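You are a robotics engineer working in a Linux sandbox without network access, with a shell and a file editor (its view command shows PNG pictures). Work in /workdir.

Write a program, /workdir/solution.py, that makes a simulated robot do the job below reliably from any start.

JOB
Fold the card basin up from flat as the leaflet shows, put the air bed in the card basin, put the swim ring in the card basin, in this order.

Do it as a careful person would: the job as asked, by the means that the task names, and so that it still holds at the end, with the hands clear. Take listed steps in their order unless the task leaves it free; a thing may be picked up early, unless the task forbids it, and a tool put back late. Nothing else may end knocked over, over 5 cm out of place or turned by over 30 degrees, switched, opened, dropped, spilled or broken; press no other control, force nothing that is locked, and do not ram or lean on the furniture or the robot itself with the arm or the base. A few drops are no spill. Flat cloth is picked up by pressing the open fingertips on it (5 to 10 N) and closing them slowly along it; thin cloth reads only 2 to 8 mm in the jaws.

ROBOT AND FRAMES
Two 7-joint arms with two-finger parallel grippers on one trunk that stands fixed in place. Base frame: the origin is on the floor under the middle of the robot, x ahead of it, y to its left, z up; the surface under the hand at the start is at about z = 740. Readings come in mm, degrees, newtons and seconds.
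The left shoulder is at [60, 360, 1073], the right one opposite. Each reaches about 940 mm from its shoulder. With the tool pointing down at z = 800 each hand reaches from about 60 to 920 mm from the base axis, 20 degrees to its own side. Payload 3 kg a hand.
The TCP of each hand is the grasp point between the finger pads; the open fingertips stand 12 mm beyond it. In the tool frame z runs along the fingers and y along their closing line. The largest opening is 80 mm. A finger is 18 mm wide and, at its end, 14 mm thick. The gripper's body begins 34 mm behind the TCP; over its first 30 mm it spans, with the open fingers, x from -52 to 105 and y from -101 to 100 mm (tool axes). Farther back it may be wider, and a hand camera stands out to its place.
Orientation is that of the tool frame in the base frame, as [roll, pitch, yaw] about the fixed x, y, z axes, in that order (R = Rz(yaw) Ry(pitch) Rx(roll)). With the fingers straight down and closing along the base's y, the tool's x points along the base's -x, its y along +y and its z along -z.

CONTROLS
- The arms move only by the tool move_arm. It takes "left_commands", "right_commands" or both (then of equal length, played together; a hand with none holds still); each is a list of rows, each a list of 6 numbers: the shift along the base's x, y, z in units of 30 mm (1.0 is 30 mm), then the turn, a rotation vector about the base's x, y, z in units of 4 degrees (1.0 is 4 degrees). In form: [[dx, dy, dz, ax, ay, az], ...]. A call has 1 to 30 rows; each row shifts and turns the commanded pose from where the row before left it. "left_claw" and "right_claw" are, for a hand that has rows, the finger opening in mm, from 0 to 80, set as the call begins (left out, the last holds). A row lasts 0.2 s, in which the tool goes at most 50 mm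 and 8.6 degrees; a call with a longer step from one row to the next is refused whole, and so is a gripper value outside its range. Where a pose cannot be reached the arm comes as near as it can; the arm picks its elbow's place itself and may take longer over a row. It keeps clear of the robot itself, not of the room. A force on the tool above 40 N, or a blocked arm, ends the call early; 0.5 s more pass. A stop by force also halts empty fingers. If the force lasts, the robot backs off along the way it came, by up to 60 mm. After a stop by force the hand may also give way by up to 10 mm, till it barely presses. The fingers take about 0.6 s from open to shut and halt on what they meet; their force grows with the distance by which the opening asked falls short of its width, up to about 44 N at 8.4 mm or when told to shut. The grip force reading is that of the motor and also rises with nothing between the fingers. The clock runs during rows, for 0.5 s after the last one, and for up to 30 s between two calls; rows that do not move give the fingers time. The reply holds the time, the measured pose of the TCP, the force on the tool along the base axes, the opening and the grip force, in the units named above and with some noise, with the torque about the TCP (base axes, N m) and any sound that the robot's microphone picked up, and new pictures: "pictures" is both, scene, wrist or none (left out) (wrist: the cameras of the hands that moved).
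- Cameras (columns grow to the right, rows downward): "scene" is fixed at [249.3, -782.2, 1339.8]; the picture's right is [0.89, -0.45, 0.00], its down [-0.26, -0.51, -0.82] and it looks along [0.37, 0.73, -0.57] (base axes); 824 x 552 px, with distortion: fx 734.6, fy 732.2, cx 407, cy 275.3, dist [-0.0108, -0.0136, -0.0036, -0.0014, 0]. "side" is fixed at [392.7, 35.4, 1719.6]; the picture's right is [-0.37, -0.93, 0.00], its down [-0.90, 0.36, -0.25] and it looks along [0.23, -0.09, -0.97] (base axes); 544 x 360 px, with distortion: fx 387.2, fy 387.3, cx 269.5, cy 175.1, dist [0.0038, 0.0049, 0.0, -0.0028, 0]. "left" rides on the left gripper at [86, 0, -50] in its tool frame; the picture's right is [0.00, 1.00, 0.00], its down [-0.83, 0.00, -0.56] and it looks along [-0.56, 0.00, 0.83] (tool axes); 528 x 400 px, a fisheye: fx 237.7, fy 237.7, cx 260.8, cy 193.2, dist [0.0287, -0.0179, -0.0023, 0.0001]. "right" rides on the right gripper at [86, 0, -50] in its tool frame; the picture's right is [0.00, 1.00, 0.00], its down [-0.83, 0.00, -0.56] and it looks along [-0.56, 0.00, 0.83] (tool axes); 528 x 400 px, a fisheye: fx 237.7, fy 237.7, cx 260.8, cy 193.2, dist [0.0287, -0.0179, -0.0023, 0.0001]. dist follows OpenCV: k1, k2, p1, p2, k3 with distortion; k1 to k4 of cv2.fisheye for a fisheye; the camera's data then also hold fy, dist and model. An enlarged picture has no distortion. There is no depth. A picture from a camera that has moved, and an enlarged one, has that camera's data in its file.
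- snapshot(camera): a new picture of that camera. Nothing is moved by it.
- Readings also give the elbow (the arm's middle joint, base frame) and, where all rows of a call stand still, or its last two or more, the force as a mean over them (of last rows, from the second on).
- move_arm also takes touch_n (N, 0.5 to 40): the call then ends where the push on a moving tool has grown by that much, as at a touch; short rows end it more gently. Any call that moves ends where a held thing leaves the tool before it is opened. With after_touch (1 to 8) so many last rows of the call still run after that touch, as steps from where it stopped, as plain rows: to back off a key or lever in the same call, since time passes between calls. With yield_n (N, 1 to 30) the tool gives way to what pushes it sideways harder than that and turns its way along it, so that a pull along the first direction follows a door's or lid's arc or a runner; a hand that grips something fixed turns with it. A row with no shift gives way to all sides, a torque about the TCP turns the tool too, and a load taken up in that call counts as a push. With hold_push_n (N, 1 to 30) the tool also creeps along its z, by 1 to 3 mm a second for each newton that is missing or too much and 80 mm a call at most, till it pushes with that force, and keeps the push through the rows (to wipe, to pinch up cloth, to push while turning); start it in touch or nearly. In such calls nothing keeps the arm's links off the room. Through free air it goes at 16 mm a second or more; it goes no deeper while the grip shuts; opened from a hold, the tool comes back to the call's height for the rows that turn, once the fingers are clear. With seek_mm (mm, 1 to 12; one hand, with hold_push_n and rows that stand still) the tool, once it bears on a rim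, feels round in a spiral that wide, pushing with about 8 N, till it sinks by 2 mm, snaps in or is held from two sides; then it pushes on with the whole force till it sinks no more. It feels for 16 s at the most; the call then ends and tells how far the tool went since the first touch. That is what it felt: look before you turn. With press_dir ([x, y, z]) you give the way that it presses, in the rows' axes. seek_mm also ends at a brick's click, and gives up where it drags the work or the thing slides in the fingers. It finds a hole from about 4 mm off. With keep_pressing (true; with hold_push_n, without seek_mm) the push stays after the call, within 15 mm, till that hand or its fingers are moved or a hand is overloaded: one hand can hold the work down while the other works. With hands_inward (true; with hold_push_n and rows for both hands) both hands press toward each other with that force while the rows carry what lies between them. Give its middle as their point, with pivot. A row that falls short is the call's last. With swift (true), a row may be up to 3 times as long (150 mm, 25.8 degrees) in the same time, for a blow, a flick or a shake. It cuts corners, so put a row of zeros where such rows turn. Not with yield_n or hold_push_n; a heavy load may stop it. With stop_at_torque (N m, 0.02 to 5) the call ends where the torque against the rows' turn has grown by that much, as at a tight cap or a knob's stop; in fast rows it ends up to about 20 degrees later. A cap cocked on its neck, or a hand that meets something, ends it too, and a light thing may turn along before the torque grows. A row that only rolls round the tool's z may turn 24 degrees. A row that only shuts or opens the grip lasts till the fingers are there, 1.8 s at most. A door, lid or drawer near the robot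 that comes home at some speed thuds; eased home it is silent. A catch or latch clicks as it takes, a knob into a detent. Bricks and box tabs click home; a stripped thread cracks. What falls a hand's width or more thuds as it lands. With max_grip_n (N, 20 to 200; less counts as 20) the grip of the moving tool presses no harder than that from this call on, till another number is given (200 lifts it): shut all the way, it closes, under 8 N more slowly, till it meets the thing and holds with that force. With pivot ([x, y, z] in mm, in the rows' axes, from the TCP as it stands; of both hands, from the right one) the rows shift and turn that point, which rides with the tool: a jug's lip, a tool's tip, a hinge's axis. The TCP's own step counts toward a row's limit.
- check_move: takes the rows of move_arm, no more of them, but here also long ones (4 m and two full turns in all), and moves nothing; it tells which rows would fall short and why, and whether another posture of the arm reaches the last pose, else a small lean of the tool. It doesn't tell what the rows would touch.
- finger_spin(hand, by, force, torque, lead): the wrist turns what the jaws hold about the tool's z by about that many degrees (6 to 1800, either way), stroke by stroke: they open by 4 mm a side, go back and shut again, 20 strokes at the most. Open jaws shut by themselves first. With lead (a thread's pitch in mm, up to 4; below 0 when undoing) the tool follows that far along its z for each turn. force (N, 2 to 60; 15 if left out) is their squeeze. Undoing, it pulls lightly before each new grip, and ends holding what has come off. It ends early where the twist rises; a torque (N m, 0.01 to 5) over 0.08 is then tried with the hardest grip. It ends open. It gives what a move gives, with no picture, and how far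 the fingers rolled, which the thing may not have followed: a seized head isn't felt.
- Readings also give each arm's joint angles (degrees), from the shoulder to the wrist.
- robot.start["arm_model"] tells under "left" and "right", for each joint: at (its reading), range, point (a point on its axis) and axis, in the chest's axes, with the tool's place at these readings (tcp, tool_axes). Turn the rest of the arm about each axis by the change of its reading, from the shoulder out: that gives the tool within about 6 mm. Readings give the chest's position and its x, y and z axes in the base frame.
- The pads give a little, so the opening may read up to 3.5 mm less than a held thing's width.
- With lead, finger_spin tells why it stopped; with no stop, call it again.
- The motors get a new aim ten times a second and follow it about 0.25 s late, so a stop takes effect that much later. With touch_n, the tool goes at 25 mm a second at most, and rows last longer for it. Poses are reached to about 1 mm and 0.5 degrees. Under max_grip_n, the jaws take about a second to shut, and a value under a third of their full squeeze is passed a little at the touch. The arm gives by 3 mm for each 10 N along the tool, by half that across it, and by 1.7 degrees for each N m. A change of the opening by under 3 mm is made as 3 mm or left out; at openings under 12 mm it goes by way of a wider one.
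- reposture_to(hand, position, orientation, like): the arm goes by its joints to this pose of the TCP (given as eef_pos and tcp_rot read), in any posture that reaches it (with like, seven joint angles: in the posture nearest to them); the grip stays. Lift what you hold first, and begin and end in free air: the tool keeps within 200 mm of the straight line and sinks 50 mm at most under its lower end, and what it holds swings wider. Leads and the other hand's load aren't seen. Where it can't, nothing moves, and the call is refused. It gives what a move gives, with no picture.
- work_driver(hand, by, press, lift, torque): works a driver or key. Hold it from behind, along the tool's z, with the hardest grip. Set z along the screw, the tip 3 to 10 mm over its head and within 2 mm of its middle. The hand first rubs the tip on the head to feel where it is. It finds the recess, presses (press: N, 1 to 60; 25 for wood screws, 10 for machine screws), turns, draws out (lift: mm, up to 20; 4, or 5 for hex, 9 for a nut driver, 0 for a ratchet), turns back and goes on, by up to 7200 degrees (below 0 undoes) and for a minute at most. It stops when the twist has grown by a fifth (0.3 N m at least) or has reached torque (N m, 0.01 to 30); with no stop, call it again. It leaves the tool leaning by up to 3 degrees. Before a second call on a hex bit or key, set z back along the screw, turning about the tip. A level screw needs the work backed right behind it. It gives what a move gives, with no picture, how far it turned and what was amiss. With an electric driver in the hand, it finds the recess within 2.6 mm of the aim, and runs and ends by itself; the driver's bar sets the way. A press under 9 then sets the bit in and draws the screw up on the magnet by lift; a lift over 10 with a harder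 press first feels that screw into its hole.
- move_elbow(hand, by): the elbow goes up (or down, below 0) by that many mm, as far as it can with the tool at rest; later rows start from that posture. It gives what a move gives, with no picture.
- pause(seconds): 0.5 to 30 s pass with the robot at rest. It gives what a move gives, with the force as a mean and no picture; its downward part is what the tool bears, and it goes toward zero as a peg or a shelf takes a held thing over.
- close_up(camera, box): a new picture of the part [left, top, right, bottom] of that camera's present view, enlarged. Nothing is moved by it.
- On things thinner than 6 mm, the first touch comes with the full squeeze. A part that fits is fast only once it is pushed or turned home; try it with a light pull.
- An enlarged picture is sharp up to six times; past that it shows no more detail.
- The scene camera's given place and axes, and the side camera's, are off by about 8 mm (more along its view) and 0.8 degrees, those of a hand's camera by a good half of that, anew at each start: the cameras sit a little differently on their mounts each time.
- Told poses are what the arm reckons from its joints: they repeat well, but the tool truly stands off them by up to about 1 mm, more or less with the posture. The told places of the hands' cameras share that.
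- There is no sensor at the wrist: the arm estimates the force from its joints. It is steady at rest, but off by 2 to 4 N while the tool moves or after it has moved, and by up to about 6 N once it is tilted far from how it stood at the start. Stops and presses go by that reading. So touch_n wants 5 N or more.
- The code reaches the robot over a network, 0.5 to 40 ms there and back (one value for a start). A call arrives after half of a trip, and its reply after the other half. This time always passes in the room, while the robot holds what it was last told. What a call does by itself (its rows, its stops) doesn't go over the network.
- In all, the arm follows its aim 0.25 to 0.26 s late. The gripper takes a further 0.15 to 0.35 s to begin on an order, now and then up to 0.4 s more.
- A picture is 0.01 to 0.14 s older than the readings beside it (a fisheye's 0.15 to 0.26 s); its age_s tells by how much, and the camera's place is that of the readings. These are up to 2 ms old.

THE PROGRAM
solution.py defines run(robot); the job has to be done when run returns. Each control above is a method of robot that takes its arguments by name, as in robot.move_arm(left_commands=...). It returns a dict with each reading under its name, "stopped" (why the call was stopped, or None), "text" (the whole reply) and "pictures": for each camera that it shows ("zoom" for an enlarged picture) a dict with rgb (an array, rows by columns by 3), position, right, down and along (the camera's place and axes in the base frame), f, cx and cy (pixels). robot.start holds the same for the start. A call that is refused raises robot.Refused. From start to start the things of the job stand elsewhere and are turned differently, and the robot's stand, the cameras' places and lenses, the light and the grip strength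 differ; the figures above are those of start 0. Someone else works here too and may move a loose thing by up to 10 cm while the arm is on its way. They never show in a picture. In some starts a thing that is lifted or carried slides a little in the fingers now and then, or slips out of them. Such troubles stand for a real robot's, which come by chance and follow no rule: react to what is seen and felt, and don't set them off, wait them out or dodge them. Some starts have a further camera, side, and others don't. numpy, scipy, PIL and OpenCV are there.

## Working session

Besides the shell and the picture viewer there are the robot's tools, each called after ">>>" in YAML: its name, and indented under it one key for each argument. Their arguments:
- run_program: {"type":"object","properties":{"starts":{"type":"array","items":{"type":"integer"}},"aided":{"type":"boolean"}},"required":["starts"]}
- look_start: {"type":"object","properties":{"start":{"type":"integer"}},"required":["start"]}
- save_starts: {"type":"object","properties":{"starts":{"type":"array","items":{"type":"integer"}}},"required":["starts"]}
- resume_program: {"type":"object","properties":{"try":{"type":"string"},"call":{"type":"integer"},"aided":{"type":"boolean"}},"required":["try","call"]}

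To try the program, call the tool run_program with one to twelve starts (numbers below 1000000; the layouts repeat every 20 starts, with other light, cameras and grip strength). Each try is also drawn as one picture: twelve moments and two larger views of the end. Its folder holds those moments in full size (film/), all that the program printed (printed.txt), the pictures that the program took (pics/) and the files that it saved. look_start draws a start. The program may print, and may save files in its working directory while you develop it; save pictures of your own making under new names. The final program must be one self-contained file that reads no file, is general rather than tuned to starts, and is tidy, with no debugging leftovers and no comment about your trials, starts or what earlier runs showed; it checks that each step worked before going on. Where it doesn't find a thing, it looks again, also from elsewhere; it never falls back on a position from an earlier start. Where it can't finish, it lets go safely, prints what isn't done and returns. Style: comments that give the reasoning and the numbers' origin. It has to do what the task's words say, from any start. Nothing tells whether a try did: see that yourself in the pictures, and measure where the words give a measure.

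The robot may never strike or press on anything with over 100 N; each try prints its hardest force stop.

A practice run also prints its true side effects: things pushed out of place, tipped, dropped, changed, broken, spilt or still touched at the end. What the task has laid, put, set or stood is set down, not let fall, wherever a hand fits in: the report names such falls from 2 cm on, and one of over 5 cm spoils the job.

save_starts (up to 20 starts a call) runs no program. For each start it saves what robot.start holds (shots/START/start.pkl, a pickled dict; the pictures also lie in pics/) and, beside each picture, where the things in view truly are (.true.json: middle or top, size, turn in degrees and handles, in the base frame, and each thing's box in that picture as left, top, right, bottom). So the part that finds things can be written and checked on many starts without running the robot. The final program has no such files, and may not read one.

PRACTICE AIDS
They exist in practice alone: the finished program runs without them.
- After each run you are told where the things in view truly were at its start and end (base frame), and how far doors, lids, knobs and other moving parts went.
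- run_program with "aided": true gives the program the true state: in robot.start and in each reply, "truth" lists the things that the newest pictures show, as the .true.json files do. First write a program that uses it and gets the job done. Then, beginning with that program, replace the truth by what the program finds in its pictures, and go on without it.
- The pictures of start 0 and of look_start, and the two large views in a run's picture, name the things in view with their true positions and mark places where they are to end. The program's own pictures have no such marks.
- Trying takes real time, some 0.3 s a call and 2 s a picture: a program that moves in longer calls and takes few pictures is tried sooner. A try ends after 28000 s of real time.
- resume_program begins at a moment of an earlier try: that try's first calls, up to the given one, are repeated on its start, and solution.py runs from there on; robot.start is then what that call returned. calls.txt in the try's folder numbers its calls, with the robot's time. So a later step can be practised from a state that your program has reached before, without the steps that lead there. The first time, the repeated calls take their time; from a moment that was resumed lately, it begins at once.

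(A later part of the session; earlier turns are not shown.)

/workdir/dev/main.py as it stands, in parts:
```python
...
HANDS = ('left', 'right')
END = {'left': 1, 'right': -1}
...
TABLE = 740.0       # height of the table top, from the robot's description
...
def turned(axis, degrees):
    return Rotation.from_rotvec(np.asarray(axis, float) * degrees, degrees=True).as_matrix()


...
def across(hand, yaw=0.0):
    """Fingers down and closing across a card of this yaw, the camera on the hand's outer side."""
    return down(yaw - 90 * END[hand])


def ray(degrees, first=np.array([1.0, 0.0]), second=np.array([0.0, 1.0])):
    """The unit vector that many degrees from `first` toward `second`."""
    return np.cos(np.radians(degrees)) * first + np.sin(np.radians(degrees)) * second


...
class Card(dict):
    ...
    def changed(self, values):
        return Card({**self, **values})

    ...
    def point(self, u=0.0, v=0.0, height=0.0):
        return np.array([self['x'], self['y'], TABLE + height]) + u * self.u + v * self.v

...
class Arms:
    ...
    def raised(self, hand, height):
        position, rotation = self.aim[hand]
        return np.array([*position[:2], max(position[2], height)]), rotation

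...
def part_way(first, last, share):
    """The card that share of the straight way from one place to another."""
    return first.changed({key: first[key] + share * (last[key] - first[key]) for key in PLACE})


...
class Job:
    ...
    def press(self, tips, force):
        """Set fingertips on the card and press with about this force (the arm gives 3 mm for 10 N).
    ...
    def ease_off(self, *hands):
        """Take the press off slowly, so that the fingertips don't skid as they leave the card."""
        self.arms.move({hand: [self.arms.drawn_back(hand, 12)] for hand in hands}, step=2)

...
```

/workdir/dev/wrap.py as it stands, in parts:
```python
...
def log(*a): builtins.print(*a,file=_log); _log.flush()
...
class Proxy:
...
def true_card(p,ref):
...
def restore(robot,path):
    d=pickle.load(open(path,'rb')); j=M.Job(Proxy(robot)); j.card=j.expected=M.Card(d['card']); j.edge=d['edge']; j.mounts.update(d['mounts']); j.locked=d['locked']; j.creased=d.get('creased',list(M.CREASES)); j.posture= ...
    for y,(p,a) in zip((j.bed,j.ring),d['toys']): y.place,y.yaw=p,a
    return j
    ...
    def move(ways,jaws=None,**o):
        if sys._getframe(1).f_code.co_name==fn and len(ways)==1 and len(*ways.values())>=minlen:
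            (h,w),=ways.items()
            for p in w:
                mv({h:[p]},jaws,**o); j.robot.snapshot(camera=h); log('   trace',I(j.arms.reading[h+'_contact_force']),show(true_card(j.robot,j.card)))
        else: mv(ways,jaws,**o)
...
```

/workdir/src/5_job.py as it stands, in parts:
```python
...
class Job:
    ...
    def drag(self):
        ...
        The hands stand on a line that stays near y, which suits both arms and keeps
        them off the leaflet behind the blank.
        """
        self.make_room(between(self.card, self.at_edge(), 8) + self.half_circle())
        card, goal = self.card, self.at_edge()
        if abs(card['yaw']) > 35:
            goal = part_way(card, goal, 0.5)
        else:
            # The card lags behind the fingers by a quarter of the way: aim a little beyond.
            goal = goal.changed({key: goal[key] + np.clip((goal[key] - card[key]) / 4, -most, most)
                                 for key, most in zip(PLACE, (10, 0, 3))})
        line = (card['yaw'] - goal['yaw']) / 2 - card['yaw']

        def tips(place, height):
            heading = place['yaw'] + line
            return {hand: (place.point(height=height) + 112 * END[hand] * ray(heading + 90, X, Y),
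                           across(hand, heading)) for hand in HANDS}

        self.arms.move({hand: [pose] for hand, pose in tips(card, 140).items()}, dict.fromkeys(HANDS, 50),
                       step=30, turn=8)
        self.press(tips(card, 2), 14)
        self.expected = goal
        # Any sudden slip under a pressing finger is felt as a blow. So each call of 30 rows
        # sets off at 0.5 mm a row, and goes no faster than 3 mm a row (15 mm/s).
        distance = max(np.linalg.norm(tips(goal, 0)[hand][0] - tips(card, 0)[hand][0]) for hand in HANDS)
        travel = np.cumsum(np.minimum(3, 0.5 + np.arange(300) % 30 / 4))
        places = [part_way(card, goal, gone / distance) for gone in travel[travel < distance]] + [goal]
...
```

```bash
cd /workdir; ./lg 074 all | grep -E "GAIN|!!|>>|F\([^)]*,[12][0-9]\)" | cut -c1-170
```

```text
#4 [49] press:957 l:(506,-72,754) F(-1,3,12) w24.0 s52(103,-71,55,3) r:(528,-201,755) F(-2,-4,15) w24.0 s39(129,-71,40,-35)
#5 [50]  l:(504,-71,755) F(1,1,3) w24.0 s52(104,-71,55,2) r:(528,-200,755) F(-1,-1,3) w24.0 s39(130,-71,40,-35) >> stopped in row 6 (left hand): the force on the tool pas
!! stopped in row 6 (left hand): the force on the tool passed its limit at 52 N (the readings
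   GAIN ['-151>-1', '187>2', '-17>1']
#11 [58] press:957 l:(504,-70,755) F(-2,3,14) w24.0 s51(104,-70,54,3) r:(528,-200,755) F(-4,-4,17) w24.0 s38(129,-71,39,-35)
#12 [61]  l:(499,-64,755) F(0,0,1) w24.1 s52(106,-71,54,3) r:(524,-194,755) F(0,-1,1) w24.0 s38(130,-71,39,-33) >> stopped in row 10 (left hand): the force on the tool pa
!! stopped in row 10 (left hand): the force on the tool passed its limit at 40 N (the reading
   GAIN ['-150>-4', '185>6', '-18>0']
#18 [69] press:957 l:(506,-64,754) F(-1,1,11) w23.9 s52(105,-71,55,-1) r:(519,-195,754) F(-4,-3,17) w24.1 s36(131,-70,37,-30)
#19 [73]  l:(489,-37,755) F(2,-1,-1) w24.0 s50(112,-72,52,-2) r:(500,-168,755) F(-2,-2,6) w24.0 s36(132,-71,37,-23) >> stopped in row 18 (right hand): the force on the to
!! stopped in row 18 (right hand): the force on the tool passed its limit at 40 N (the readin
   GAIN ['-102>-15', '174>26', '-10>-1']
#25 [81] press:957 l:(486,-38,754) F(-2,4,14) w24.0 s49(112,-71,51,4) r:(509,-168,754) F(-3,-3,13) w24.0 s36(131,-70,38,-31)
#26 [82]  l:(486,-37,755) F(0,1,1) w24.0 s49(112,-71,51,4) r:(510,-168,755) F(-1,-1,0) w24.0 s36(131,-70,38,-31) >> stopped in row 5 (left hand): the force on the tool pa
!! stopped in row 5 (left hand): the force on the tool passed its limit at 41 N (the readings
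   GAIN ['-131>0', '153>0', '-17>0']
#32 [91] press:957 l:(475,-42,755) F(0,4,13) w24.1 s46(113,-69,49,15) r:(519,-165,755) F(-4,-3,14) w24.1 s38(129,-70,39,-41)
#33 [92]  l:(476,-39,755) F(2,2,0) w24.0 s46(114,-69,49,15) r:(519,-165,755) F(-2,-2,8) w24.1 s37(129,-70,39,-40) >> stopped in row 6 (left hand): the force on the tool p
!! stopped in row 6 (left hand): the force on the tool passed its limit at 52 N (the readings
   GAIN ['-77>-1', '123>0', '-37>0']
#39 [100] press:957 l:(485,-40,754) F(-1,3,13) w24.0 s47(112,-70,50,4) r:(508,-168,754) F(-3,-4,18) w24.1 s34(131,-69,36,-31)
#40 [102]  l:(482,-38,755) F(1,1,1) w24.1 s47(113,-70,49,4) r:(505,-165,755) F(0,1,3) w24.1 s34(131,-69,36,-30) >> stopped in row 8 (left hand): the force on the tool pas
!! stopped in row 8 (left hand): the force on the tool passed its limit at 40 N (the readings
   GAIN ['-130>-2', '153>3', '-17>0']
#46 [110] press:957 l:(483,-34,755) F(0,4,12) w23.9 s47(113,-70,49,4) r:(506,-165,755) F(-3,-3,16) w23.9 s34(131,-68,36,-31)
#47 [112]  l:(482,-34,755) F(2,1,1) w24.0 s46(113,-70,49,4) r:(505,-164,755) F(-1,-1,3) w23.9 s34(131,-68,36,-31) >> stopped in row 6 (right hand): the force on the tool 
!! stopped in row 6 (right hand): the force on the tool passed its limit at 55 N (the reading
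   GAIN ['-94>-1', '150>0', '-17>0']
```

```bash
cd /workdir; cat > dev/dragtest.py <<'P'
import wrap, main as M, numpy as np
from main import *
def drag(self,goal,radius=112,opening=50,force=14,lean=0,top=3,twist=0):
    card=self.card
    line=(card['yaw']-goal['yaw'])/2-card['yaw']
    d=np.array([goal['x']-card['x'],goal['y']-card['y'],0]); d/=np.linalg.norm(d)
    def tips(place,height):
        heading=place['yaw']+line; out={}
        for hand in HANDS:
            R=across(hand,heading+twist*END[hand]); ax=R[:,1]   # lean about the closing line only
            R=turned(ax,lean*np.sign(np.cross(Z,d)@ax))@R
            out[hand]=(place.point(height=height)+radius*END[hand]*ray(heading+90,X,Y),R)
        return out
    self.arms.move({hand:[pose] for hand,pose in tips(card,140).items()},dict.fromkeys(HANDS,opening),step=30,turn=8)
    self.press(tips(card,2+9*abs(np.sin(np.radians(lean)))*0.7),force)
    distance=max(np.linalg.norm(tips(goal,0)[h][0]-tips(card,0)[h][0]) for h in HANDS)
    travel=np.cumsum(np.minimum(top,0.5+np.arange(400)%30/4))
    places=[part_way(card,goal,g/distance) for g in travel[travel<distance]]+[goal]
    height=self.arms.aim['left'][0][2]-TABLE
    self.arms.move({h:[(*tips(p,height)[h],1) for p in places] for h in HANDS})
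    self.ease_off(*HANDS)
def series(robot,state,variants,goals):
    j=wrap.restore(robot,state)
    def T(): j.robot.snapshot(camera='left'); return wrap.true_card(j.robot,j.card)
    j.check_unmoved=lambda h:None
    for v in variants:
        for goal in goals:
            g=j.card.changed(dict(zip(M.PLACE,map(float,goal)))); c0=j.card; msg='ok'
            try: drag(j,g,**v)
            except M.Snag as e: msg=str(e)[11:30]+str(e)[-0:][70:82]
            j.arms.move({h:[j.arms.raised(h,880)] for h in M.HANDS},step=30)
            t=T(); j.card=j.card.changed({k:t[k] for k in M.PLACE})
            wrap.log('GAIN',v,[f"{g[k]-c0[k]:.0f}>{t[k]-c0[k]:.0f}" for k in M.PLACE],msg)
P
cat > solution.py <<'P'
import sys; sys.path.insert(0,'/workdir/dev')
import dragtest
def run(robot):
    dragtest.series(robot,'/workdir/runs/073_start21/state_032.pkl',
      [dict(opening=78),dict(opening=50),dict(opening=78,radius=135),dict(opening=78,top=2),dict(opening=78,force=8)],
      [(366,50,0),(366,50,0),(500,-120,15)])
P
```

```text
(no output)
```

>>> resume_program:
  try: "073_start21"
  call: 32
  aided: true

```text
start 21: the program ran to its end; ended at 297 s after 125 calls; force stops 6, the hardest at 69 N; side effects: none; picture: runs/075_start21/film.png
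truly, at the start (base frame, mm): card basin middle [516.0, -136.0, 741.0], turned 108.0 degrees; air bed middle [545.0, -416.0, 749.0], turned 168.0 degrees; card basin top [513.0, -137.0, 742.0], turned 108.0 degrees; swim ring middle [525.0, 131.0, 749.0], turned -93.0 degrees; card basin right inner wall middle [463.0, 31.0, 741.0], turned to 0.0 degrees (shut 90.0, open 0.0); card basin right wall top middle [471.0, 7.0, 741.0], turned to 0.0 degrees (shut 90.0, open 0.0); card basin right outer wall middle [479.0, -18.0, 741.0], turned to 0.0 degrees (shut 90.0, open 0.0); card basin right front ear middle [564.0, 14.0, 741.0], turned to 0.0 degrees (shut 90.0, open 0.0); card basin right back ear middle [391.0, -41.0, 741.0], turned to 0.0 degrees (shut 90.0, open 0.0); card basin front wall middle [604.0, -108.0, 741.0], turned to 0.0 degrees (shut 90.0, open 0.0); card basin back wall middle [429.0, -164.0, 741.0], turned to -0.0 degrees (shut 90.0, open 0.0); card basin left back ear middle [469.0, -286.0, 741.0], turned to 0.0 degrees (shut 90.0, open 0.0); card basin left outer wall middle [554.0, -255.0, 741.0], turned to 0.0 degrees (shut 90.0, open 0.0); card basin left wall top middle [562.0, -279.0, 741.0], turned to 0.0 degrees (shut 90.0, open 0.0); card basin left inner wall middle [570.0, -303.0, 741.0], turned to 0.0 degrees (shut 90.0, open 0.0); card basin leaflet middle [786.0, -94.0, 873.0], turned -79.0 degrees
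truly, at the end (base frame, mm): card basin middle [408.0, -12.0, 741.0], turned 98.0 degrees; air bed middle [545.0, -416.0, 749.0], turned 168.0 degrees; card basin top [404.0, -12.0, 742.0], turned 98.0 degrees; swim ring middle [449.0, 343.0, 749.0], turned -108.0 degrees; card basin left outer wall middle [424.0, -135.0, 741.0], turned to -0.0 degrees (shut 90.0, open 0.0); card basin left wall top middle [428.0, -161.0, 741.0], turned to 0.2 degrees (shut 90.0, open 0.0); card basin right outer wall middle [391.0, 112.0, 741.0], turned to 0.0 degrees (shut 90.0, open 0.0); card basin left inner wall middle [431.0, -186.0, 741.0], turned to -0.0 degrees (shut 90.0, open 0.0); card basin right wall top middle [388.0, 137.0, 741.0], turned to 0.4 degrees (shut 90.0, open 0.0); card basin right front ear middle [481.0, 128.0, 741.0], turned to 0.0 degrees (shut 90.0, open 0.0); card basin right inner wall middle [385.0, 163.0, 741.0], turned to -0.0 degrees (shut 90.0, open 0.0); card basin left front ear middle [515.0, -127.0, 741.0], turned to 0.0 degrees (shut 90.0, open 0.0); card basin left back ear middle [335.0, -151.0, 741.0], turned to 0.0 degrees (shut 90.0, open 0.0); card basin front wall middle [499.0, 1.0, 741.0], turned to -0.0 degrees (shut 90.0, open 0.0); card basin right back ear middle [301.0, 104.0, 741.0], turned to 0.1 degrees (shut 90.0, open 0.0); card basin back wall middle [317.0, -24.0, 741.0], turned to 0.0 degrees (shut 90.0, open 0.0)
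truly, parts that move: card basin right inner wall turns from 90 (shut) to 0 (open) degrees: 0 at the start, 0 to 0 on the way, -0 at the end; card basin right wall top turns from 90 (shut) to 0 (open) degrees: 0 at the start, 0 to 0.4 on the way, 0.4 at the end; card basin right outer wall turns from 90 (shut) to 0 (open) degrees: 0 at the start, 0 to 0 on the way, 0 at the end; card basin right front ear turns from 90 (shut) to 0 (open) degrees: 0 at the start, 0 to 0 on the way, 0 at the end; card basin right back ear turns from 90 (shut) to 0 (open) degrees: 0 at the start, 0 to 0.1 on the way, 0.1 at the end; card basin front wall turns from 90 (shut) to 0 (open) degrees: 0 at the start, 0 to 0 on the way, -0 at the end; card basin back wall turns from 90 (shut) to 0 (open) degrees: -0 at the start, -0 to -0 on the way, 0 at the end; card basin left back ear turns from 90 (shut) to 0 (open) degrees: 0 at the start, 0 to 0.2 on the way, 0 at the end
```

```bash
cd /workdir; ./lg 075 all | grep -E "GAIN|Error" | cut -c1-170
```

```text
GAIN {'opening': 78} ['-151>-118', '187>173', '-17>-10'] ok
GAIN {'opening': 78} ['-33>-19', '14>13', '-7>-2'] ok
GAIN {'opening': 78} ['120>12', '-169>-19', '10>1'] row 16 (left hand):at 51 N (the
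GAIN {'opening': 50} ['-26>-3', '20>3', '-6>0'] row 9 (right hand):at 40 N (the
GAIN {'opening': 50} ['-23>-14', '17>16', '-6>-3'] ok
GAIN {'opening': 50} ['125>4', '-169>-7', '12>1'] row 10 (left hand):at 69 N (the
GAIN {'opening': 78, 'radius': 135} ['-13>-11', '8>7', '-4>-4'] ok
GAIN {'opening': 78, 'radius': 135} ['-2>-1', '1>1', '0>0'] ok
GAIN {'opening': 78, 'radius': 135} ['133>124', '-170>-162', '15>15'] ok
GAIN {'opening': 78, 'top': 2} ['-125>-102', '162>152', '-15>-8'] ok
GAIN {'opening': 78, 'top': 2} ['-23>-1', '10>0', '-7>0'] row 8 (right hand):at 40 N (the
GAIN {'opening': 78, 'top': 2} ['112>10', '-160>-16', '8>1'] row 17 (left hand):at 49 N (the
GAIN {'opening': 78, 'force': 8} ['-32>-16', '26>23', '-8>-3'] ok
GAIN {'opening': 78, 'force': 8} ['-16>-7', '3>3', '-5>-2'] ok
GAIN {'opening': 78, 'force': 8} ['125>33', '-170>-62', '12>5'] row 12 (left hand):at 40 N (the
```

```bash
cd /workdir; cat > solution.py <<'P'
import sys; sys.path.insert(0,'/workdir/dev')
import dragtest
def run(robot):
    dragtest.series(robot,'/workdir/runs/073_start21/state_032.pkl',
      [dict(opening=50,radius=135),dict(opening=50,radius=172),dict(opening=78,radius=135),dict(opening=30,radius=138),dict(opening=50,radius=135,top=5)],
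      [(366,50,0),(390,50,8),(366,50,0),(500,-120,20)])
P
```

```text
(no output)
```

>>> resume_program:
  try: "073_start21"
  call: 32
  aided: true

```text
start 21: the program ran to its end; ended at 432 s after 175 calls; force stops 2, the hardest at 48 N; side effects: none; picture: runs/076_start21/film.png
truly, at the start (base frame, mm): card basin middle [516.0, -136.0, 741.0], turned 108.0 degrees; air bed middle [545.0, -416.0, 749.0], turned 168.0 degrees; card basin top [513.0, -137.0, 742.0], turned 108.0 degrees; swim ring middle [525.0, 131.0, 749.0], turned -93.0 degrees; card basin right inner wall middle [463.0, 31.0, 741.0], turned to 0.0 degrees (shut 90.0, open 0.0); card basin right wall top middle [471.0, 7.0, 741.0], turned to 0.0 degrees (shut 90.0, open 0.0); card basin right outer wall middle [479.0, -18.0, 741.0], turned to 0.0 degrees (shut 90.0, open 0.0); card basin right front ear middle [564.0, 14.0, 741.0], turned to 0.0 degrees (shut 90.0, open 0.0); card basin right back ear middle [391.0, -41.0, 741.0], turned to 0.0 degrees (shut 90.0, open 0.0); card basin front wall middle [604.0, -108.0, 741.0], turned to 0.0 degrees (shut 90.0, open 0.0); card basin back wall middle [429.0, -164.0, 741.0], turned to -0.0 degrees (shut 90.0, open 0.0); card basin left back ear middle [469.0, -286.0, 741.0], turned to 0.0 degrees (shut 90.0, open 0.0); card basin left outer wall middle [554.0, -255.0, 741.0], turned to 0.0 degrees (shut 90.0, open 0.0); card basin left wall top middle [562.0, -279.0, 741.0], turned to 0.0 degrees (shut 90.0, open 0.0); card basin left inner wall middle [570.0, -303.0, 741.0], turned to 0.0 degrees (shut 90.0, open 0.0); card basin leaflet middle [786.0, -94.0, 873.0], turned -79.0 degrees
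truly, at the end (base frame, mm): card basin middle [494.0, -117.0, 741.0], turned 109.0 degrees; air bed middle [545.0, -416.0, 749.0], turned 168.0 degrees; card basin top [490.0, -119.0, 742.0], turned 109.0 degrees; swim ring middle [449.0, 343.0, 749.0], turned -108.0 degrees; card basin right outer wall middle [454.0, 1.0, 741.0], turned to -0.0 degrees (shut 90.0, open 0.0); card basin left outer wall middle [533.0, -235.0, 741.0], turned to -0.0 degrees (shut 90.0, open 0.0); card basin left wall top middle [542.0, -260.0, 741.0], turned to 0.0 degrees (shut 90.0, open 0.0); card basin right wall top middle [446.0, 25.0, 741.0], turned to 0.4 degrees (shut 90.0, open 0.0); card basin left inner wall middle [550.0, -284.0, 741.0], turned to 0.0 degrees (shut 90.0, open 0.0); card basin right inner wall middle [437.0, 49.0, 741.0], turned to 0.0 degrees (shut 90.0, open 0.0); card basin right front ear middle [538.0, 33.0, 741.0], turned to 0.0 degrees (shut 90.0, open 0.0); card basin left back ear middle [449.0, -268.0, 741.0], turned to 0.6 degrees (shut 90.0, open 0.0); card basin left front ear middle [621.0, -210.0, 741.0], turned to 0.0 degrees (shut 90.0, open 0.0); card basin right back ear middle [367.0, -24.0, 741.0], turned to 0.0 degrees (shut 90.0, open 0.0); card basin front wall middle [581.0, -88.0, 741.0], turned to 0.0 degrees (shut 90.0, open 0.0); card basin back wall middle [406.0, -147.0, 741.0], turned to 0.0 degrees (shut 90.0, open 0.0)
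truly, parts that move: card basin right inner wall turns from 90 (shut) to 0 (open) degrees: 0 at the start, 0 to 0.4 on the way, 0 at the end; card basin right wall top turns from 90 (shut) to 0 (open) degrees: 0 at the start, -0.4 to 0.6 on the way, 0.4 at the end; card basin right outer wall turns from 90 (shut) to 0 (open) degrees: 0 at the start, 0 to 0 on the way, -0 at the end; card basin right front ear turns from 90 (shut) to 0 (open) degrees: 0 at the start, 0 to 0.2 on the way, 0 at the end; card basin right back ear turns from 90 (shut) to 0 (open) degrees: 0 at the start, 0 to 0 on the way, 0 at the end; card basin front wall turns from 90 (shut) to 0 (open) degrees: 0 at the start, 0 to 0 on the way, 0 at the end; card basin back wall turns from 90 (shut) to 0 (open) degrees: -0 at the start, -0 to -0 on the way, 0 at the end; card basin left back ear turns from 90 (shut) to 0 (open) degrees: 0 at the start, 0 to 0.7 on the way, 0.6 at the end
```

```bash
cd /workdir; ./lg 076 all | grep -E "GAIN|Error" | cut -c1-170
```

```text
GAIN {'opening': 50, 'radius': 135} ['-151>-137', '187>178', '-17>-16'] ok
GAIN {'opening': 50, 'radius': 135} ['10>9', '9>8', '7>6'] ok
GAIN {'opening': 50, 'radius': 135} ['-23>-18', '1>2', '-7>-5'] ok
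GAIN {'opening': 50, 'radius': 135} ['129>120', '-171>-167', '18>15'] ok
GAIN {'opening': 50, 'radius': 172} ['-125>-117', '166>160', '-17>-18'] ok
GAIN {'opening': 50, 'radius': 172} ['16>15', '6>5', '9>8'] ok
GAIN {'opening': 50, 'radius': 172} ['-23>-18', '1>1', '-7>-5'] ok
GAIN {'opening': 50, 'radius': 172} ['129>27', '-170>-35', '18>3'] row 26 (left hand):at 48 N (the
GAIN {'opening': 78, 'radius': 135} ['-32>-31', '35>34', '-5>-4'] ok
GAIN {'opening': 78, 'radius': 135} ['23>21', '1>1', '7>6'] ok
GAIN {'opening': 78, 'radius': 135} ['-22>-20', '0>1', '-7>-6'] ok
GAIN {'opening': 78, 'radius': 135} ['132>60', '-171>-81', '19>7'] row 22 (right hand) at 40 N (th
GAIN {'opening': 30, 'radius': 138} ['-62>-57', '80>77', '-8>-7'] ok
GAIN {'opening': 30, 'radius': 138} ['19>16', '3>3', '7>6'] ok
GAIN {'opening': 30, 'radius': 138} ['-21>-18', '0>0', '-7>-6'] ok
GAIN {'opening': 30, 'radius': 138} ['131>129', '-170>-168', '19>19'] ok
GAIN {'opening': 50, 'radius': 135, 'top': 5} ['-132>-121', '168>157', '-20>-20'] ok
GAIN {'opening': 50, 'radius': 135, 'top': 5} ['13>2', '11>1', '8>1'] row 7 (left hand): utside); the
GAIN {'opening': 50, 'radius': 135, 'top': 5} ['-13>-12', '10>9', '-1>-1'] ok
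GAIN {'opening': 50, 'radius': 135, 'top': 5} ['133>127', '-169>-166', '20>19'] ok
```

```bash
cd /workdir; ./lg 076 all | grep -E ">>" | cut -c1-330; python3 - <<'P'
def edit(p,pairs):
    s=open(p).read()
    for a,b in pairs:
        assert s.count(a)==1,(s.count(a),a)
        s=s.replace(a,b)
    open(p,'w').write(s)
edit('src/5_job.py',[
('''            # The card lags behind the fingers by a quarter of the way: aim a little beyond.
            goal = goal.changed({key: goal[key] + np.clip((goal[key] - card[key]) / 4, -most, most)
                                 for key, most in zip(PLACE, (10, 0, 3))})
''','''            goal = part_way(card, goal, 1.05)   # the card lags a little behind the fingers
'''),
('''        line = (card['yaw'] - goal['yaw']) / 2 - card['yaw']
''','''        line = -(card['yaw'] + goal['yaw']) / 2
        # The card slides most smoothly when pressed well out on its flaps, 135 mm from the middle.
        # On a slanted line the fingers (32 by 9 mm round the TCP) must still be on the long walls.
        cosine, sine = np.abs(ray(line))
        radius = min(135, (HALF_U + WALL - 3 - 32 * cosine) / max(sine, 0.1) - 9)
'''),
("+ 112 * END[hand] * ray(","+ radius * END[hand] * ray("),
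("dict.fromkeys(HANDS, 50),","dict.fromkeys(HANDS, 36),"),
])
P
./mk dev
```

```text
#70 [205]  l:(422,183,755) F(2,0,0) w49.8 s25(145,-72,25,-17) r:(386,-161,755) F(0,0,1) w51.1 s27(148,-77,26,0) >> stopped in row 26 (left hand): the force on the tool passed its limit at 48 N (the readings are from after the stop
#102 [269]  l:(437,103,755) F(1,-1,0) w77.8 s16(139,-51,20,-19) r:(435,-168,755) F(-1,0,1) w78.2 s18(144,-61,20,-19) >> stopped in row 22 (right hand): the force on the tool passed its limit at 40 N (the readings are from after th
#155 [390]  l:(386,174,754) F(4,-1,6) w49.6 s-9(152,59,10,-108) r:(376,-94,754) F(-1,-1,2) w50.5 s-8(147,44,12,-80) >> stopped in row 7 (left hand): the arm was blocked (hand on something outside)
```

>>> run_program:
  starts: [3,8,9,10,11,12]
  aided: true

```text
start 3: the program ran to its end; ended at 631 s after 369 calls; force stops 0; side effects: none; picture: runs/077_start3/film.png
truly, at the start (base frame, mm): card basin middle [568.0, -106.0, 741.0], turned 92.0 degrees; air bed middle [601.0, -362.0, 749.0], turned 178.0 degrees; card basin top [565.0, -106.0, 742.0], turned 92.0 degrees; swim ring middle [513.0, 273.0, 749.0], turned -103.0 degrees; card basin left inner wall middle [576.0, -282.0, 741.0], turned to 0.0 degrees (shut 90.0, open 0.0); card basin left wall top middle [575.0, -256.0, 741.0], turned to 0.0 degrees (shut 90.0, open 0.0); card basin left back ear middle [483.0, -238.0, 741.0], turned to 0.0 degrees (shut 90.0, open 0.0); card basin left outer wall middle [574.0, -230.0, 741.0], turned to 0.0 degrees (shut 90.0, open 0.0); card basin left front ear middle [664.0, -231.0, 741.0], turned to 0.0 degrees (shut 90.0, open 0.0); card basin back wall middle [476.0, -110.0, 741.0],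 turned to -0.0 degrees (shut 90.0, open 0.0); card basin right inner wall middle [561.0, 69.0, 741.0], turned to 0.0 degrees (shut 90.0, open 0.0); card basin front wall middle [661.0, -102.0, 741.0], turned to 0.0 degrees (shut 90.0, open 0.0); tower staircase middle [675.0, -550.0, 775.0], turned -90.0 degrees; card basin right wall top middle [562.0, 44.0, 741.0], turned to 0.0 degrees (shut 90.0, open 0.0); card basin right outer wall middle [563.0, 18.0, 741.0], turned to 0.0 degrees (shut 90.0, open 0.0); card basin right front ear middle [654.0, 26.0, 741.0], turned to 0.0 degrees (shut 90.0, open 0.0)
truly, at the end (base frame, mm): card basin middle [431.0, 21.0, 741.0], turned -92.0 degrees; air bed middle [432.0, -13.0, 751.0], turned 87.0 degrees; card basin top [435.0, 20.0, 742.0], turned -92.0 degrees; swim ring middle [432.0, 62.0, 751.0], turned 163.0 degrees; card basin left wall top middle [435.0, 119.0, 788.0], turned to 89.2 degrees (shut 90.0, open 0.0); card basin right wall top middle [427.0, -78.0, 788.0], turned to 89.6 degrees (shut 90.0, open 0.0); card basin left outer wall middle [435.0, 122.0, 765.0], turned to 89.5 degrees (shut 90.0, open 0.0); card basin right outer wall middle [427.0, -80.0, 765.0], turned to 89.5 degrees (shut 90.0, open 0.0); card basin left inner wall middle [435.0, 117.0, 765.0], turned to 91.2 degrees (shut 90.0, open 0.0); card basin right back ear middle [466.0, -80.0, 763.0], turned to 89.6 degrees (shut 90.0, open 0.0); card basin left back ear middle [474.0, 118.0, 763.0], turned to 89.6 degrees (shut 90.0, open 0.0); card basin right inner wall middle [427.0, -76.0, 765.0], turned to 90.9 degrees (shut 90.0, open 0.0); card basin left front ear middle [397.0, 121.0, 763.0], turned to 89.6 degrees (shut 90.0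, open 0.0); card basin right front ear middle [389.0, -76.0, 763.0], turned to 89.6 degrees (shut 90.0, open 0.0); card basin back wall middle [500.0, 18.0, 765.0], turned to 89.3 degrees (shut 90.0, open 0.0); card basin front wall middle [362.0, 23.0, 765.0], turned to 89.3 degrees (shut 90.0, open 0.0)
truly, parts that move: card basin left inner wall turns from 90 (shut) to 0 (open) degrees: 0 at the start, 0 to 105.3 on the way, 91.2 at the end; card basin left wall top turns from 90 (shut) to 0 (open) degrees: 0 at the start, 0 to 103.6 on the way, 89.2 at the end; card basin left back ear turns from 90 (shut) to 0 (open) degrees: 0 at the start, -10.7 to 152.2 on the way, 89.6 at the end; card basin left outer wall turns from 90 (shut) to 0 (open) degrees: 0 at the start, 0 to 90.5 on the way, 89.5 at the end; card basin left front ear turns from 90 (shut) to 0 (open) degrees: 0 at the start, -10.9 to 151.9 on the way, 89.6 at the end; card basin back wall turns from 90 (shut) to 0 (open) degrees: -0 at the start, -0 to 146 on the way, 89.3 at the end; card basin right inner wall turns from 90 (shut) to 0 (open) degrees: 0 at the start, 0 to 105.1 on the way, 90.9 at the end; card basin front wall turns from 90 (shut) to 0 (open) degrees: 0 at the start, 0 to 146.1 on the way, 89.3 at the end
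Done: the basin is folded, with the air bed and the swim ring in it.

start 8: the program ran to its end; ended at 627 s after 367 calls; force stops 0; side effects: none; picture: runs/077_start8/film.png
truly, at the start (base frame, mm): card basin middle [586.0, -117.0, 741.0], turned -82.0 degrees; air bed middle [667.0, -374.0, 749.0], turned 164.0 degrees; card basin top [590.0, -116.0, 742.0], turned -82.0 degrees; swim ring middle [665.0, 217.0, 749.0], turned -96.0 degrees; card basin right front ear middle [514.0, -256.0, 741.0], turned to 0.0 degrees (shut 90.0, open 0.0); card basin front wall middle [495.0, -129.0, 741.0], turned to 0.0 degrees (shut 90.0, open 0.0); card basin right wall top middle [607.0, -265.0, 741.0], turned to 0.0 degrees (shut 90.0, open 0.0); card basin right outer wall middle [603.0, -240.0, 741.0], turned to 0.0 degrees (shut 90.0, open 0.0); card basin right inner wall middle [610.0, -291.0, 741.0], turned to 0.0 degrees (shut 90.0, open 0.0); card basin left inner wall middle [562.0, 58.0, 741.0], turned to 0.0 degrees (shut 90.0, open 0.0); card basin left wall top middle [566.0, 32.0, 741.0], turned to 0.0 degrees (shut 90.0, open 0.0); card basin left back ear middle [658.0, 23.0, 741.0], turned to 0.0 degrees (shut 90.0, open 0.0); card basin left outer wall middle [569.0, 7.0, 741.0], turned to 0.0 degrees (shut 90.0, open 0.0); card basin right back ear middle [694.0, -232.0, 741.0], turned to 0.0 degrees (shut 90.0, open 0.0); card basin left front ear middle [479.0, -1.0, 741.0], turned to 0.0 degrees (shut 90.0, open 0.0); card basin back wall middle [678.0, -104.0, 741.0], turned to 0.0 degrees (shut 90.0, open 0.0)
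truly, at the end (base frame, mm): card basin middle [508.0, 23.0, 741.0], turned 95.0 degrees; air bed middle [509.0, -13.0, 751.0], turned 96.0 degrees; card basin top [504.0, 23.0, 742.0], turned 95.0 degrees; swim ring middle [504.0, 64.0, 751.0], turned 178.0 degrees; card basin right wall top middle [499.0, 121.0, 788.0], turned to 88.8 degrees (shut 90.0, open 0.0); card basin left wall top middle [517.0, -75.0, 788.0], turned to 89.1 degrees (shut 90.0, open 0.0); card basin left back ear middle [478.0, -79.0, 763.0], turned to 89.6 degrees (shut 90.0, open 0.0); card basin left outer wall middle [517.0, -78.0, 765.0], turned to 89.5 degrees (shut 90.0, open 0.0); card basin right outer wall middle [499.0, 124.0, 765.0], turned to 89.4 degrees (shut 90.0, open 0.0); card basin left inner wall middle [517.0, -73.0, 765.0], turned to 91.4 degrees (shut 90.0, open 0.0); card basin right inner wall middle [499.0, 118.0, 765.0], turned to 90.3 degrees (shut 90.0, open 0.0); card basin right back ear middle [460.0, 118.0, 763.0], turned to 89.6 degrees (shut 90.0, open 0.0); card basin left front ear middle [555.0, -72.0, 763.0], turned to 89.6 degrees (shut 90.0, open 0.0); card basin back wall middle [439.0, 17.0, 765.0], turned to 89.3 degrees (shut 90.0, open 0.0); card basin front wall middle [576.0, 29.0, 765.0], turned to 89.3 degrees (shut 90.0, open 0.0); card basin leaflet middle [889.0, -120.0, 873.0], turned -89.0 degrees
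truly, parts that move: card basin right front ear turns from 90 (shut) to 0 (open) degrees: 0 at the start, -7.1 to 154.2 on the way, 89.6 at the end; card basin front wall turns from 90 (shut) to 0 (open) degrees: 0 at the start, 0 to 144.2 on the way, 89.3 at the end; card basin right wall top turns from 90 (shut) to 0 (open) degrees: 0 at the start, 0 to 104 on the way, 88.8 at the end; card basin right outer wall turns from 90 (shut) to 0 (open) degrees: 0 at the start, -0.2 to 90.5 on the way, 89.4 at the end; card basin right inner wall turns from 90 (shut) to 0 (open) degrees: 0 at the start, 0 to 103.7 on the way, 90.3 at the end; card basin left inner wall turns from 90 (shut) to 0 (open) degrees: 0 at the start, 0 to 105 on the way, 91.4 at the end; card basin left wall top turns from 90 (shut) to 0 (open) degrees: 0 at the start, 0 to 103.9 on the way, 89.1 at the end; card basin left back ear turns from 90 (shut) to 0 (open) degrees: 0 at the start, -9.5 to 154.4 on the way, 89.6 at the end
Done: the basin is folded, with the air bed and the swim ring in it.

start 9: the program ran to its end; ended at 594 s after 343 calls; force stops 0; side effects: none; picture: runs/077_start9/film.png
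truly, at the start (base frame, mm): card basin middle [642.0, 93.0, 741.0], turned -91.0 degrees; air bed middle [570.0, -267.0, 749.0], turned -13.0 degrees; card basin top [646.0, 93.0, 742.0], turned -91.0 degrees; swim ring middle [638.0, 349.0, 749.0], turned -92.0 degrees; card basin left front ear middle [554.0, 224.0, 741.0], turned to 0.0 degrees (shut 90.0, open 0.0); card basin right inner wall middle [638.0, -82.0, 741.0], turned to 0.0 degrees (shut 90.0, open 0.0); card basin right wall top middle [639.0, -57.0, 741.0], turned to 0.0 degrees (shut 90.0, open 0.0); card basin front wall middle [550.0, 95.0, 741.0], turned to 0.0 degrees (shut 90.0, open 0.0); card basin left wall top middle [646.0, 244.0, 741.0], turned to 0.0 degrees (shut 90.0, open 0.0); card basin left outer wall middle [645.0, 218.0, 741.0], turned to 0.0 degrees (shut 90.0, open 0.0); card basin left inner wall middle [646.0, 269.0, 741.0], turned to 0.0 degrees (shut 90.0, open 0.0); card basin right outer wall middle [639.0, -31.0, 741.0], turned to 0.0 degrees (shut 90.0, open 0.0); card basin right back ear middle [730.0, -37.0, 741.0], turned to 0.0 degrees (shut 90.0, open 0.0); card basin right front ear middle [549.0, -33.0, 741.0], turned to 0.0 degrees (shut 90.0, open 0.0); tower staircase middle [725.0, -500.0, 775.0], turned -90.0 degrees; card basin left back ear middle [736.0, 220.0, 741.0], turned to 0.0 degrees (shut 90.0, open 0.0)
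truly, at the end (base frame, mm): card basin middle [477.0, 23.0, 741.0], turned 91.0 degrees; air bed middle [477.0, -12.0, 751.0], turned -89.0 degrees; card basin top [473.0, 23.0, 742.0], turned 91.0 degrees; swim ring middle [477.0, 67.0, 751.0], turned 179.0 degrees; card basin left wall top middle [478.0, -76.0, 788.0], turned to 88.9 degrees (shut 90.0, open 0.0); card basin right wall top middle [476.0, 122.0, 788.0], turned to 89.1 degrees (shut 90.0, open 0.0); card basin left outer wall middle [478.0, -78.0, 765.0], turned to 89.4 degrees (shut 90.0, open 0.0); card basin right outer wall middle [476.0, 124.0, 765.0], turned to 89.4 degrees (shut 90.0, open 0.0); card basin left back ear middle [439.0, -76.0, 763.0], turned to 89.6 degrees (shut 90.0, open 0.0); card basin left inner wall middle [478.0, -73.0, 765.0], turned to 90.8 degrees (shut 90.0, open 0.0); card basin right back ear middle [437.0, 121.0, 763.0], turned to 89.6 degrees (shut 90.0, open 0.0); card basin right inner wall middle [476.0, 119.0, 765.0], turned to 90.0 degrees (shut 90.0, open 0.0); card basin left front ear middle [516.0, -75.0, 763.0], turned to 89.6 degrees (shut 90.0, open 0.0); card basin right front ear middle [514.0, 122.0, 763.0], turned to 89.6 degrees (shut 90.0, open 0.0); card basin back wall middle [408.0, 22.0, 765.0], turned to 89.3 degrees (shut 90.0, open 0.0); card basin front wall middle [545.0, 24.0, 765.0], turned to 89.3 degrees (shut 90.0, open 0.0)
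truly, parts that move: card basin left front ear turns from 90 (shut) to 0 (open) degrees: 0 at the start, -10 to 151.1 on the way, 89.6 at the end; card basin right inner wall turns from 90 (shut) to 0 (open) degrees: 0 at the start, 0 to 94.3 on the way, 90 at the end; card basin right wall top turns from 90 (shut) to 0 (open) degrees: 0 at the start, 0 to 104 on the way, 89.1 at the end; card basin front wall turns from 90 (shut) to 0 (open) degrees: 0 at the start, 0 to 145.7 on the way, 89.3 at the end; card basin left wall top turns from 90 (shut) to 0 (open) degrees: 0 at the start, 0 to 104 on the way, 88.9 at the end; card basin left outer wall turns from 90 (shut) to 0 (open) degrees: 0 at the start, 0 to 90.5 on the way, 89.4 at the end; card basin left inner wall turns from 90 (shut) to 0 (open) degrees: 0 at the start, 0 to 105.2 on the way, 90.8 at the end; card basin right outer wall turns from 90 (shut) to 0 (open) degrees: 0 at the start, -0.5 to 90.5 on the way, 89.4 at the end
Done: the basin is folded, with the air bed and the swim ring in it.

start 10: the program ran to its end; ended at 629 s after 365 calls; force stops 0; side effects: none; picture: runs/077_start10/film.png
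truly, at the start (base frame, mm): card basin middle [598.0, -95.0, 741.0], turned -71.0 degrees; air bed middle [577.0, -402.0, 749.0], turned -116.0 degrees; card basin top [601.0, -94.0, 742.0], turned -71.0 degrees; swim ring middle [535.0, 185.0, 749.0], turned -75.0 degrees; card basin left inner wall middle [539.0, 70.0, 741.0], turned to 0.0 degrees (shut 90.0, open 0.0); card basin left wall top middle [547.0, 47.0, 741.0], turned to 0.0 degrees (shut 90.0, open 0.0); card basin left front ear middle [469.0, -4.0, 741.0], turned to 0.0 degrees (shut 90.0, open 0.0); card basin left outer wall middle [556.0, 22.0, 741.0], turned to 0.0 degrees (shut 90.0, open 0.0); card basin left back ear middle [640.0, 56.0, 741.0], turned to 0.0 degrees (shut 90.0, open 0.0); card basin right front ear middle [555.0, -247.0, 741.0], turned to 0.0 degrees (shut 90.0, open 0.0); card basin front wall middle [511.0, -126.0, 741.0], turned to 0.0 degrees (shut 90.0, open 0.0); card basin right wall top middle [648.0, -237.0, 741.0], turned to 0.0 degrees (shut 90.0, open 0.0); card basin right outer wall middle [639.0, -212.0, 741.0], turned to 0.0 degrees (shut 90.0, open 0.0); card basin right inner wall middle [656.0, -261.0, 741.0], turned to 0.0 degrees (shut 90.0, open 0.0); card basin back wall middle [684.0, -64.0, 741.0], turned to 0.0 degrees (shut 90.0, open 0.0); card basin right back ear middle [726.0, -186.0, 741.0], turned to 0.0 degrees (shut 90.0, open 0.0)
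truly, at the end (base frame, mm): card basin middle [425.0, 18.0, 741.0], turned 92.0 degrees; air bed middle [426.0, -20.0, 751.0], turned -87.0 degrees; card basin top [421.0, 18.0, 742.0], turned 92.0 degrees; swim ring middle [424.0, 61.0, 751.0], turned -163.0 degrees; card basin left wall top middle [428.0, -81.0, 788.0], turned to 91.8 degrees (shut 90.0, open 0.0); card basin right wall top middle [421.0, 117.0, 788.0], turned to 90.4 degrees (shut 90.0, open 0.0); card basin left outer wall middle [428.0, -83.0, 765.0], turned to 89.4 degrees (shut 90.0, open 0.0); card basin left front ear middle [467.0, -79.0, 763.0], turned to 89.6 degrees (shut 90.0, open 0.0); card basin right front ear middle [459.0, 118.0, 763.0], turned to 89.6 degrees (shut 90.0, open 0.0); card basin left inner wall middle [428.0, -78.0, 765.0], turned to 87.4 degrees (shut 90.0, open 0.0); card basin right outer wall middle [421.0, 119.0, 765.0], turned to 89.4 degrees (shut 90.0, open 0.0); card basin right inner wall middle [421.0, 114.0, 765.0], turned to 88.7 degrees (shut 90.0, open 0.0); card basin left back ear middle [390.0, -82.0, 763.0], turned to 89.6 degrees (shut 90.0, open 0.0); card basin right back ear middle [383.0, 115.0, 763.0], turned to 89.6 degrees (shut 90.0, open 0.0); card basin front wall middle [493.0, 20.0, 765.0], turned to 89.3 degrees (shut 90.0, open 0.0); card basin back wall middle [356.0, 15.0, 765.0], turned to 89.3 degrees (shut 90.0, open 0.0)
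truly, parts that move: card basin left inner wall turns from 90 (shut) to 0 (open) degrees: 0 at the start, 0 to 100.9 on the way, 87.4 at the end; card basin left wall top turns from 90 (shut) to 0 (open) degrees: 0 at the start, 0 to 103.9 on the way, 91.8 at the end; card basin left front ear turns from 90 (shut) to 0 (open) degrees: 0 at the start, -7.7 to 151.9 on the way, 89.6 at the end; card basin left outer wall turns from 90 (shut) to 0 (open) degrees: 0 at the start, -0.1 to 90.5 on the way, 89.4 at the end; card basin left back ear turns from 90 (shut) to 0 (open) degrees: 0 at the start, -9.9 to 152.4 on the way, 89.6 at the end; card basin right front ear turns from 90 (shut) to 0 (open) degrees: 0 at the start, -7.7 to 152.1 on the way, 89.6 at the end; card basin front wall turns from 90 (shut) to 0 (open) degrees: 0 at the start, 0 to 144.6 on the way, 89.3 at the end; card basin right wall top turns from 90 (shut) to 0 (open) degrees: 0 at the start, 0 to 104 on the way, 90.4 at the end
Done: the basin is folded, with the air bed and the swim ring in it.

start 11: the program ran to its end; ended at 625 s after 364 calls; force stops 0; side effects: none; picture: runs/077_start11/film.png
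truly, at the start (base frame, mm): card basin middle [484.0, 42.0, 741.0], turned -94.0 degrees; air bed middle [462.0, -224.0, 749.0], turned -39.0 degrees; card basin top [488.0, 42.0, 742.0], turned -94.0 degrees; swim ring middle [461.0, 389.0, 749.0], turned -113.0 degrees; card basin right back ear middle [566.0, -92.0, 741.0], turned to 0.0 degrees (shut 90.0, open 0.0); card basin leaflet middle [730.0, 42.0, 873.0], turned -107.0 degrees; card basin right inner wall middle [473.0, -133.0, 741.0], turned to 0.0 degrees (shut 90.0, open 0.0); card basin right wall top middle [474.0, -108.0, 741.0], turned to 0.0 degrees (shut 90.0, open 0.0); card basin right outer wall middle [476.0, -82.0, 741.0], turned to 0.0 degrees (shut 90.0, open 0.0); card basin left inner wall middle [496.0, 218.0, 741.0], turned to 0.0 degrees (shut 90.0, open 0.0); card basin left wall top middle [494.0, 192.0, 741.0], turned to 0.0 degrees (shut 90.0, open 0.0); card basin back wall middle [576.0, 36.0, 741.0], turned to -0.0 degrees (shut 90.0, open 0.0); card basin left outer wall middle [493.0, 167.0, 741.0], turned to 0.0 degrees (shut 90.0, open 0.0); card basin left back ear middle [583.0, 165.0, 741.0], turned to 0.0 degrees (shut 90.0, open 0.0); card basin left front ear middle [403.0, 177.0, 741.0], turned to 0.0 degrees (shut 90.0, open 0.0); card basin right front ear middle [385.0, -80.0, 741.0], turned to 0.0 degrees (shut 90.0, open 0.0)
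truly, at the end (base frame, mm): card basin middle [419.0, 21.0, 741.0], turned 92.0 degrees; air bed middle [420.0, -14.0, 751.0], turned -88.0 degrees; card basin top [415.0, 21.0, 742.0], turned 92.0 degrees; swim ring middle [419.0, 66.0, 751.0], turned 159.0 degrees; card basin left wall top middle [422.0, -78.0, 788.0], turned to 88.4 degrees (shut 90.0, open 0.0); card basin right wall top middle [416.0, 120.0, 788.0], turned to 88.3 degrees (shut 90.0, open 0.0); card basin left outer wall middle [422.0, -80.0, 765.0], turned to 89.4 degrees (shut 90.0, open 0.0); card basin right front ear middle [454.0, 121.0, 763.0], turned to 89.6 degrees (shut 90.0, open 0.0); card basin left front ear middle [460.0, -76.0, 763.0], turned to 89.6 degrees (shut 90.0, open 0.0); card basin right outer wall middle [415.0, 122.0, 765.0], turned to 89.4 degrees (shut 90.0, open 0.0); card basin left inner wall middle [421.0, -75.0, 765.0], turned to 91.2 degrees (shut 90.0, open 0.0); card basin right inner wall middle [416.0, 117.0, 765.0], turned to 90.8 degrees (shut 90.0, open 0.0); card basin left back ear middle [383.0, -79.0, 763.0], turned to 89.6 degrees (shut 90.0, open 0.0); card basin right back ear middle [377.0, 119.0, 763.0], turned to 89.6 degrees (shut 90.0, open 0.0); card basin front wall middle [487.0, 23.0, 765.0], turned to 89.3 degrees (shut 90.0, open 0.0); card basin back wall middle [350.0, 19.0, 765.0], turned to 89.3 degrees (shut 90.0, open 0.0)
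truly, parts that move: card basin right back ear turns from 90 (shut) to 0 (open) degrees: 0 at the start, -11.9 to 152.3 on the way, 89.6 at the end; card basin right inner wall turns from 90 (shut) to 0 (open) degrees: 0 at the start, 0 to 104.5 on the way, 90.8 at the end; card basin right wall top turns from 90 (shut) to 0 (open) degrees: 0 at the start, 0 to 103.3 on the way, 88.3 at the end; card basin right outer wall turns from 90 (shut) to 0 (open) degrees: 0 at the start, -0.1 to 90.5 on the way, 89.4 at the end; card basin left inner wall turns from 90 (shut) to 0 (open) degrees: 0 at the start, 0 to 104.5 on the way, 91.2 at the end; card basin left wall top turns from 90 (shut) to 0 (open) degrees: 0 at the start, 0 to 104.2 on the way, 88.4 at the end; card basin back wall turns from 90 (shut) to 0 (open) degrees: -0 at the start, -0 to 146.6 on the way, 89.3 at the end; card basin left outer wall turns from 90 (shut) to 0 (open) degrees: 0 at the start, 0 to 90.6 on the way, 89.4 at the end
Done: the basin is folded, with the air bed and the swim ring in it.

start 12: the program ran to its end; ended at 635 s after 366 calls; force stops 0; side effects: none; picture: runs/077_start12/film.png
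truly, at the start (base frame, mm): card basin middle [646.0, -175.0, 741.0], turned -115.0 degrees; air bed middle [682.0, -455.0, 749.0], turned -157.0 degrees; card basin top [650.0, -177.0, 742.0], turned -115.0 degrees; swim ring middle [676.0, 191.0, 749.0], turned -54.0 degrees; card basin right inner wall middle [572.0, -335.0, 741.0], turned to 0.0 degrees (shut 90.0, open 0.0); card basin right wall top middle [583.0, -312.0, 741.0], turned to 0.0 degrees (shut 90.0, open 0.0); card basin right outer wall middle [594.0, -288.0, 741.0], turned to 0.0 degrees (shut 90.0, open 0.0); card basin right back ear middle [674.0, -330.0, 741.0], turned to 0.0 degrees (shut 90.0, open 0.0); card basin right front ear middle [510.0, -254.0, 741.0], turned to 0.0 degrees (shut 90.0, open 0.0); card basin back wall middle [730.0, -214.0, 741.0], turned to -0.0 degrees (shut 90.0, open 0.0); card basin left front ear middle [617.0, -20.0, 741.0], turned to 0.0 degrees (shut 90.0, open 0.0); card basin front wall middle [562.0, -137.0, 741.0], turned to 0.0 degrees (shut 90.0, open 0.0); card basin left inner wall middle [719.0, -15.0, 741.0], turned to 0.0 degrees (shut 90.0, open 0.0); card basin left wall top middle [709.0, -39.0, 741.0], turned to 0.0 degrees (shut 90.0, open 0.0); card basin left outer wall middle [698.0, -62.0, 741.0], turned to 0.0 degrees (shut 90.0, open 0.0); tower staircase middle [775.0, -650.0, 775.0], turned -90.0 degrees
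truly, at the end (base frame, mm): card basin middle [522.0, 17.0, 741.0], turned 93.0 degrees; air bed middle [523.0, -16.0, 751.0], turned 93.0 degrees; card basin top [518.0, 17.0, 742.0], turned 93.0 degrees; swim ring middle [520.0, 60.0, 751.0], turned -140.0 degrees; card basin right wall top middle [517.0, 116.0, 788.0], turned to 90.0 degrees (shut 90.0, open 0.0); card basin left wall top middle [528.0, -82.0, 788.0], turned to 89.0 degrees (shut 90.0, open 0.0); card basin left back ear middle [490.0, -84.0, 763.0], turned to 89.6 degrees (shut 90.0, open 0.0); card basin right outer wall middle [517.0, 118.0, 765.0], turned to 89.4 degrees (shut 90.0, open 0.0); card basin left outer wall middle [528.0, -84.0, 765.0], turned to 89.4 degrees (shut 90.0, open 0.0); card basin right inner wall middle [517.0, 113.0, 765.0], turned to 89.1 degrees (shut 90.0, open 0.0); card basin left inner wall middle [528.0, -79.0, 765.0], turned to 90.1 degrees (shut 90.0, open 0.0); card basin right back ear middle [478.0, 113.0, 763.0], turned to 89.6 degrees (shut 90.0, open 0.0); card basin right front ear middle [555.0, 118.0, 763.0], turned to 89.6 degrees (shut 90.0, open 0.0); card basin left front ear middle [566.0, -79.0, 763.0], turned to 89.6 degrees (shut 90.0, open 0.0); card basin back wall middle [454.0, 13.0, 765.0], turned to 89.3 degrees (shut 90.0, open 0.0); card basin front wall middle [591.0, 21.0, 765.0], turned to 89.3 degrees (shut 90.0, open 0.0)
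truly, parts that move: card basin right inner wall turns from 90 (shut) to 0 (open) degrees: 0 at the start, 0 to 97.9 on the way, 89.1 at the end; card basin right wall top turns from 90 (shut) to 0 (open) degrees: 0 at the start, 0 to 103.9 on the way, 90 at the end; card basin right outer wall turns from 90 (shut) to 0 (open) degrees: 0 at the start, 0 to 90.5 on the way, 89.4 at the end; card basin right back ear turns from 90 (shut) to 0 (open) degrees: 0 at the start, -11.5 to 152.7 on the way, 89.6 at the end; card basin right front ear turns from 90 (shut) to 0 (open) degrees: 0 at the start, -9.6 to 153.4 on the way, 89.6 at the end; card basin back wall turns from 90 (shut) to 0 (open) degrees: -0 at the start, -0 to 146.4 on the way, 89.3 at the end; card basin left front ear turns from 90 (shut) to 0 (open) degrees: 0 at the start, -9.6 to 152.2 on the way, 89.6 at the end; card basin front wall turns from 90 (shut) to 0 (open) degrees: 0 at the start, 0 to 145.5 on the way, 89.3 at the end
Done: the basin is folded, with the air bed and the swim ring in it.
```

```bash
cd /workdir; cat > tr <<'P'
#!/bin/bash
# troubles only
./lg $1 bad | grep -E "^###|^!!|>>|Error" | grep -v -E "held thing left|changed by as much|heard|^!! Done" | sed 's/(the readings.*//' | cut -c1-${2:-220}
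grep -h "unmoved" runs/$1*/log.txt | awk '{print $4}' | sort -n | tail -6 | tr '\n' ' '
P
chmod +x tr; mv tr trb; ./trb 077
```

```text
### runs/077_start10/
### runs/077_start11/
### runs/077_start12/
### runs/077_start3/
### runs/077_start8/
### runs/077_start9/
0.011 0.012 0.012 0.013 0.013 0.018 
```

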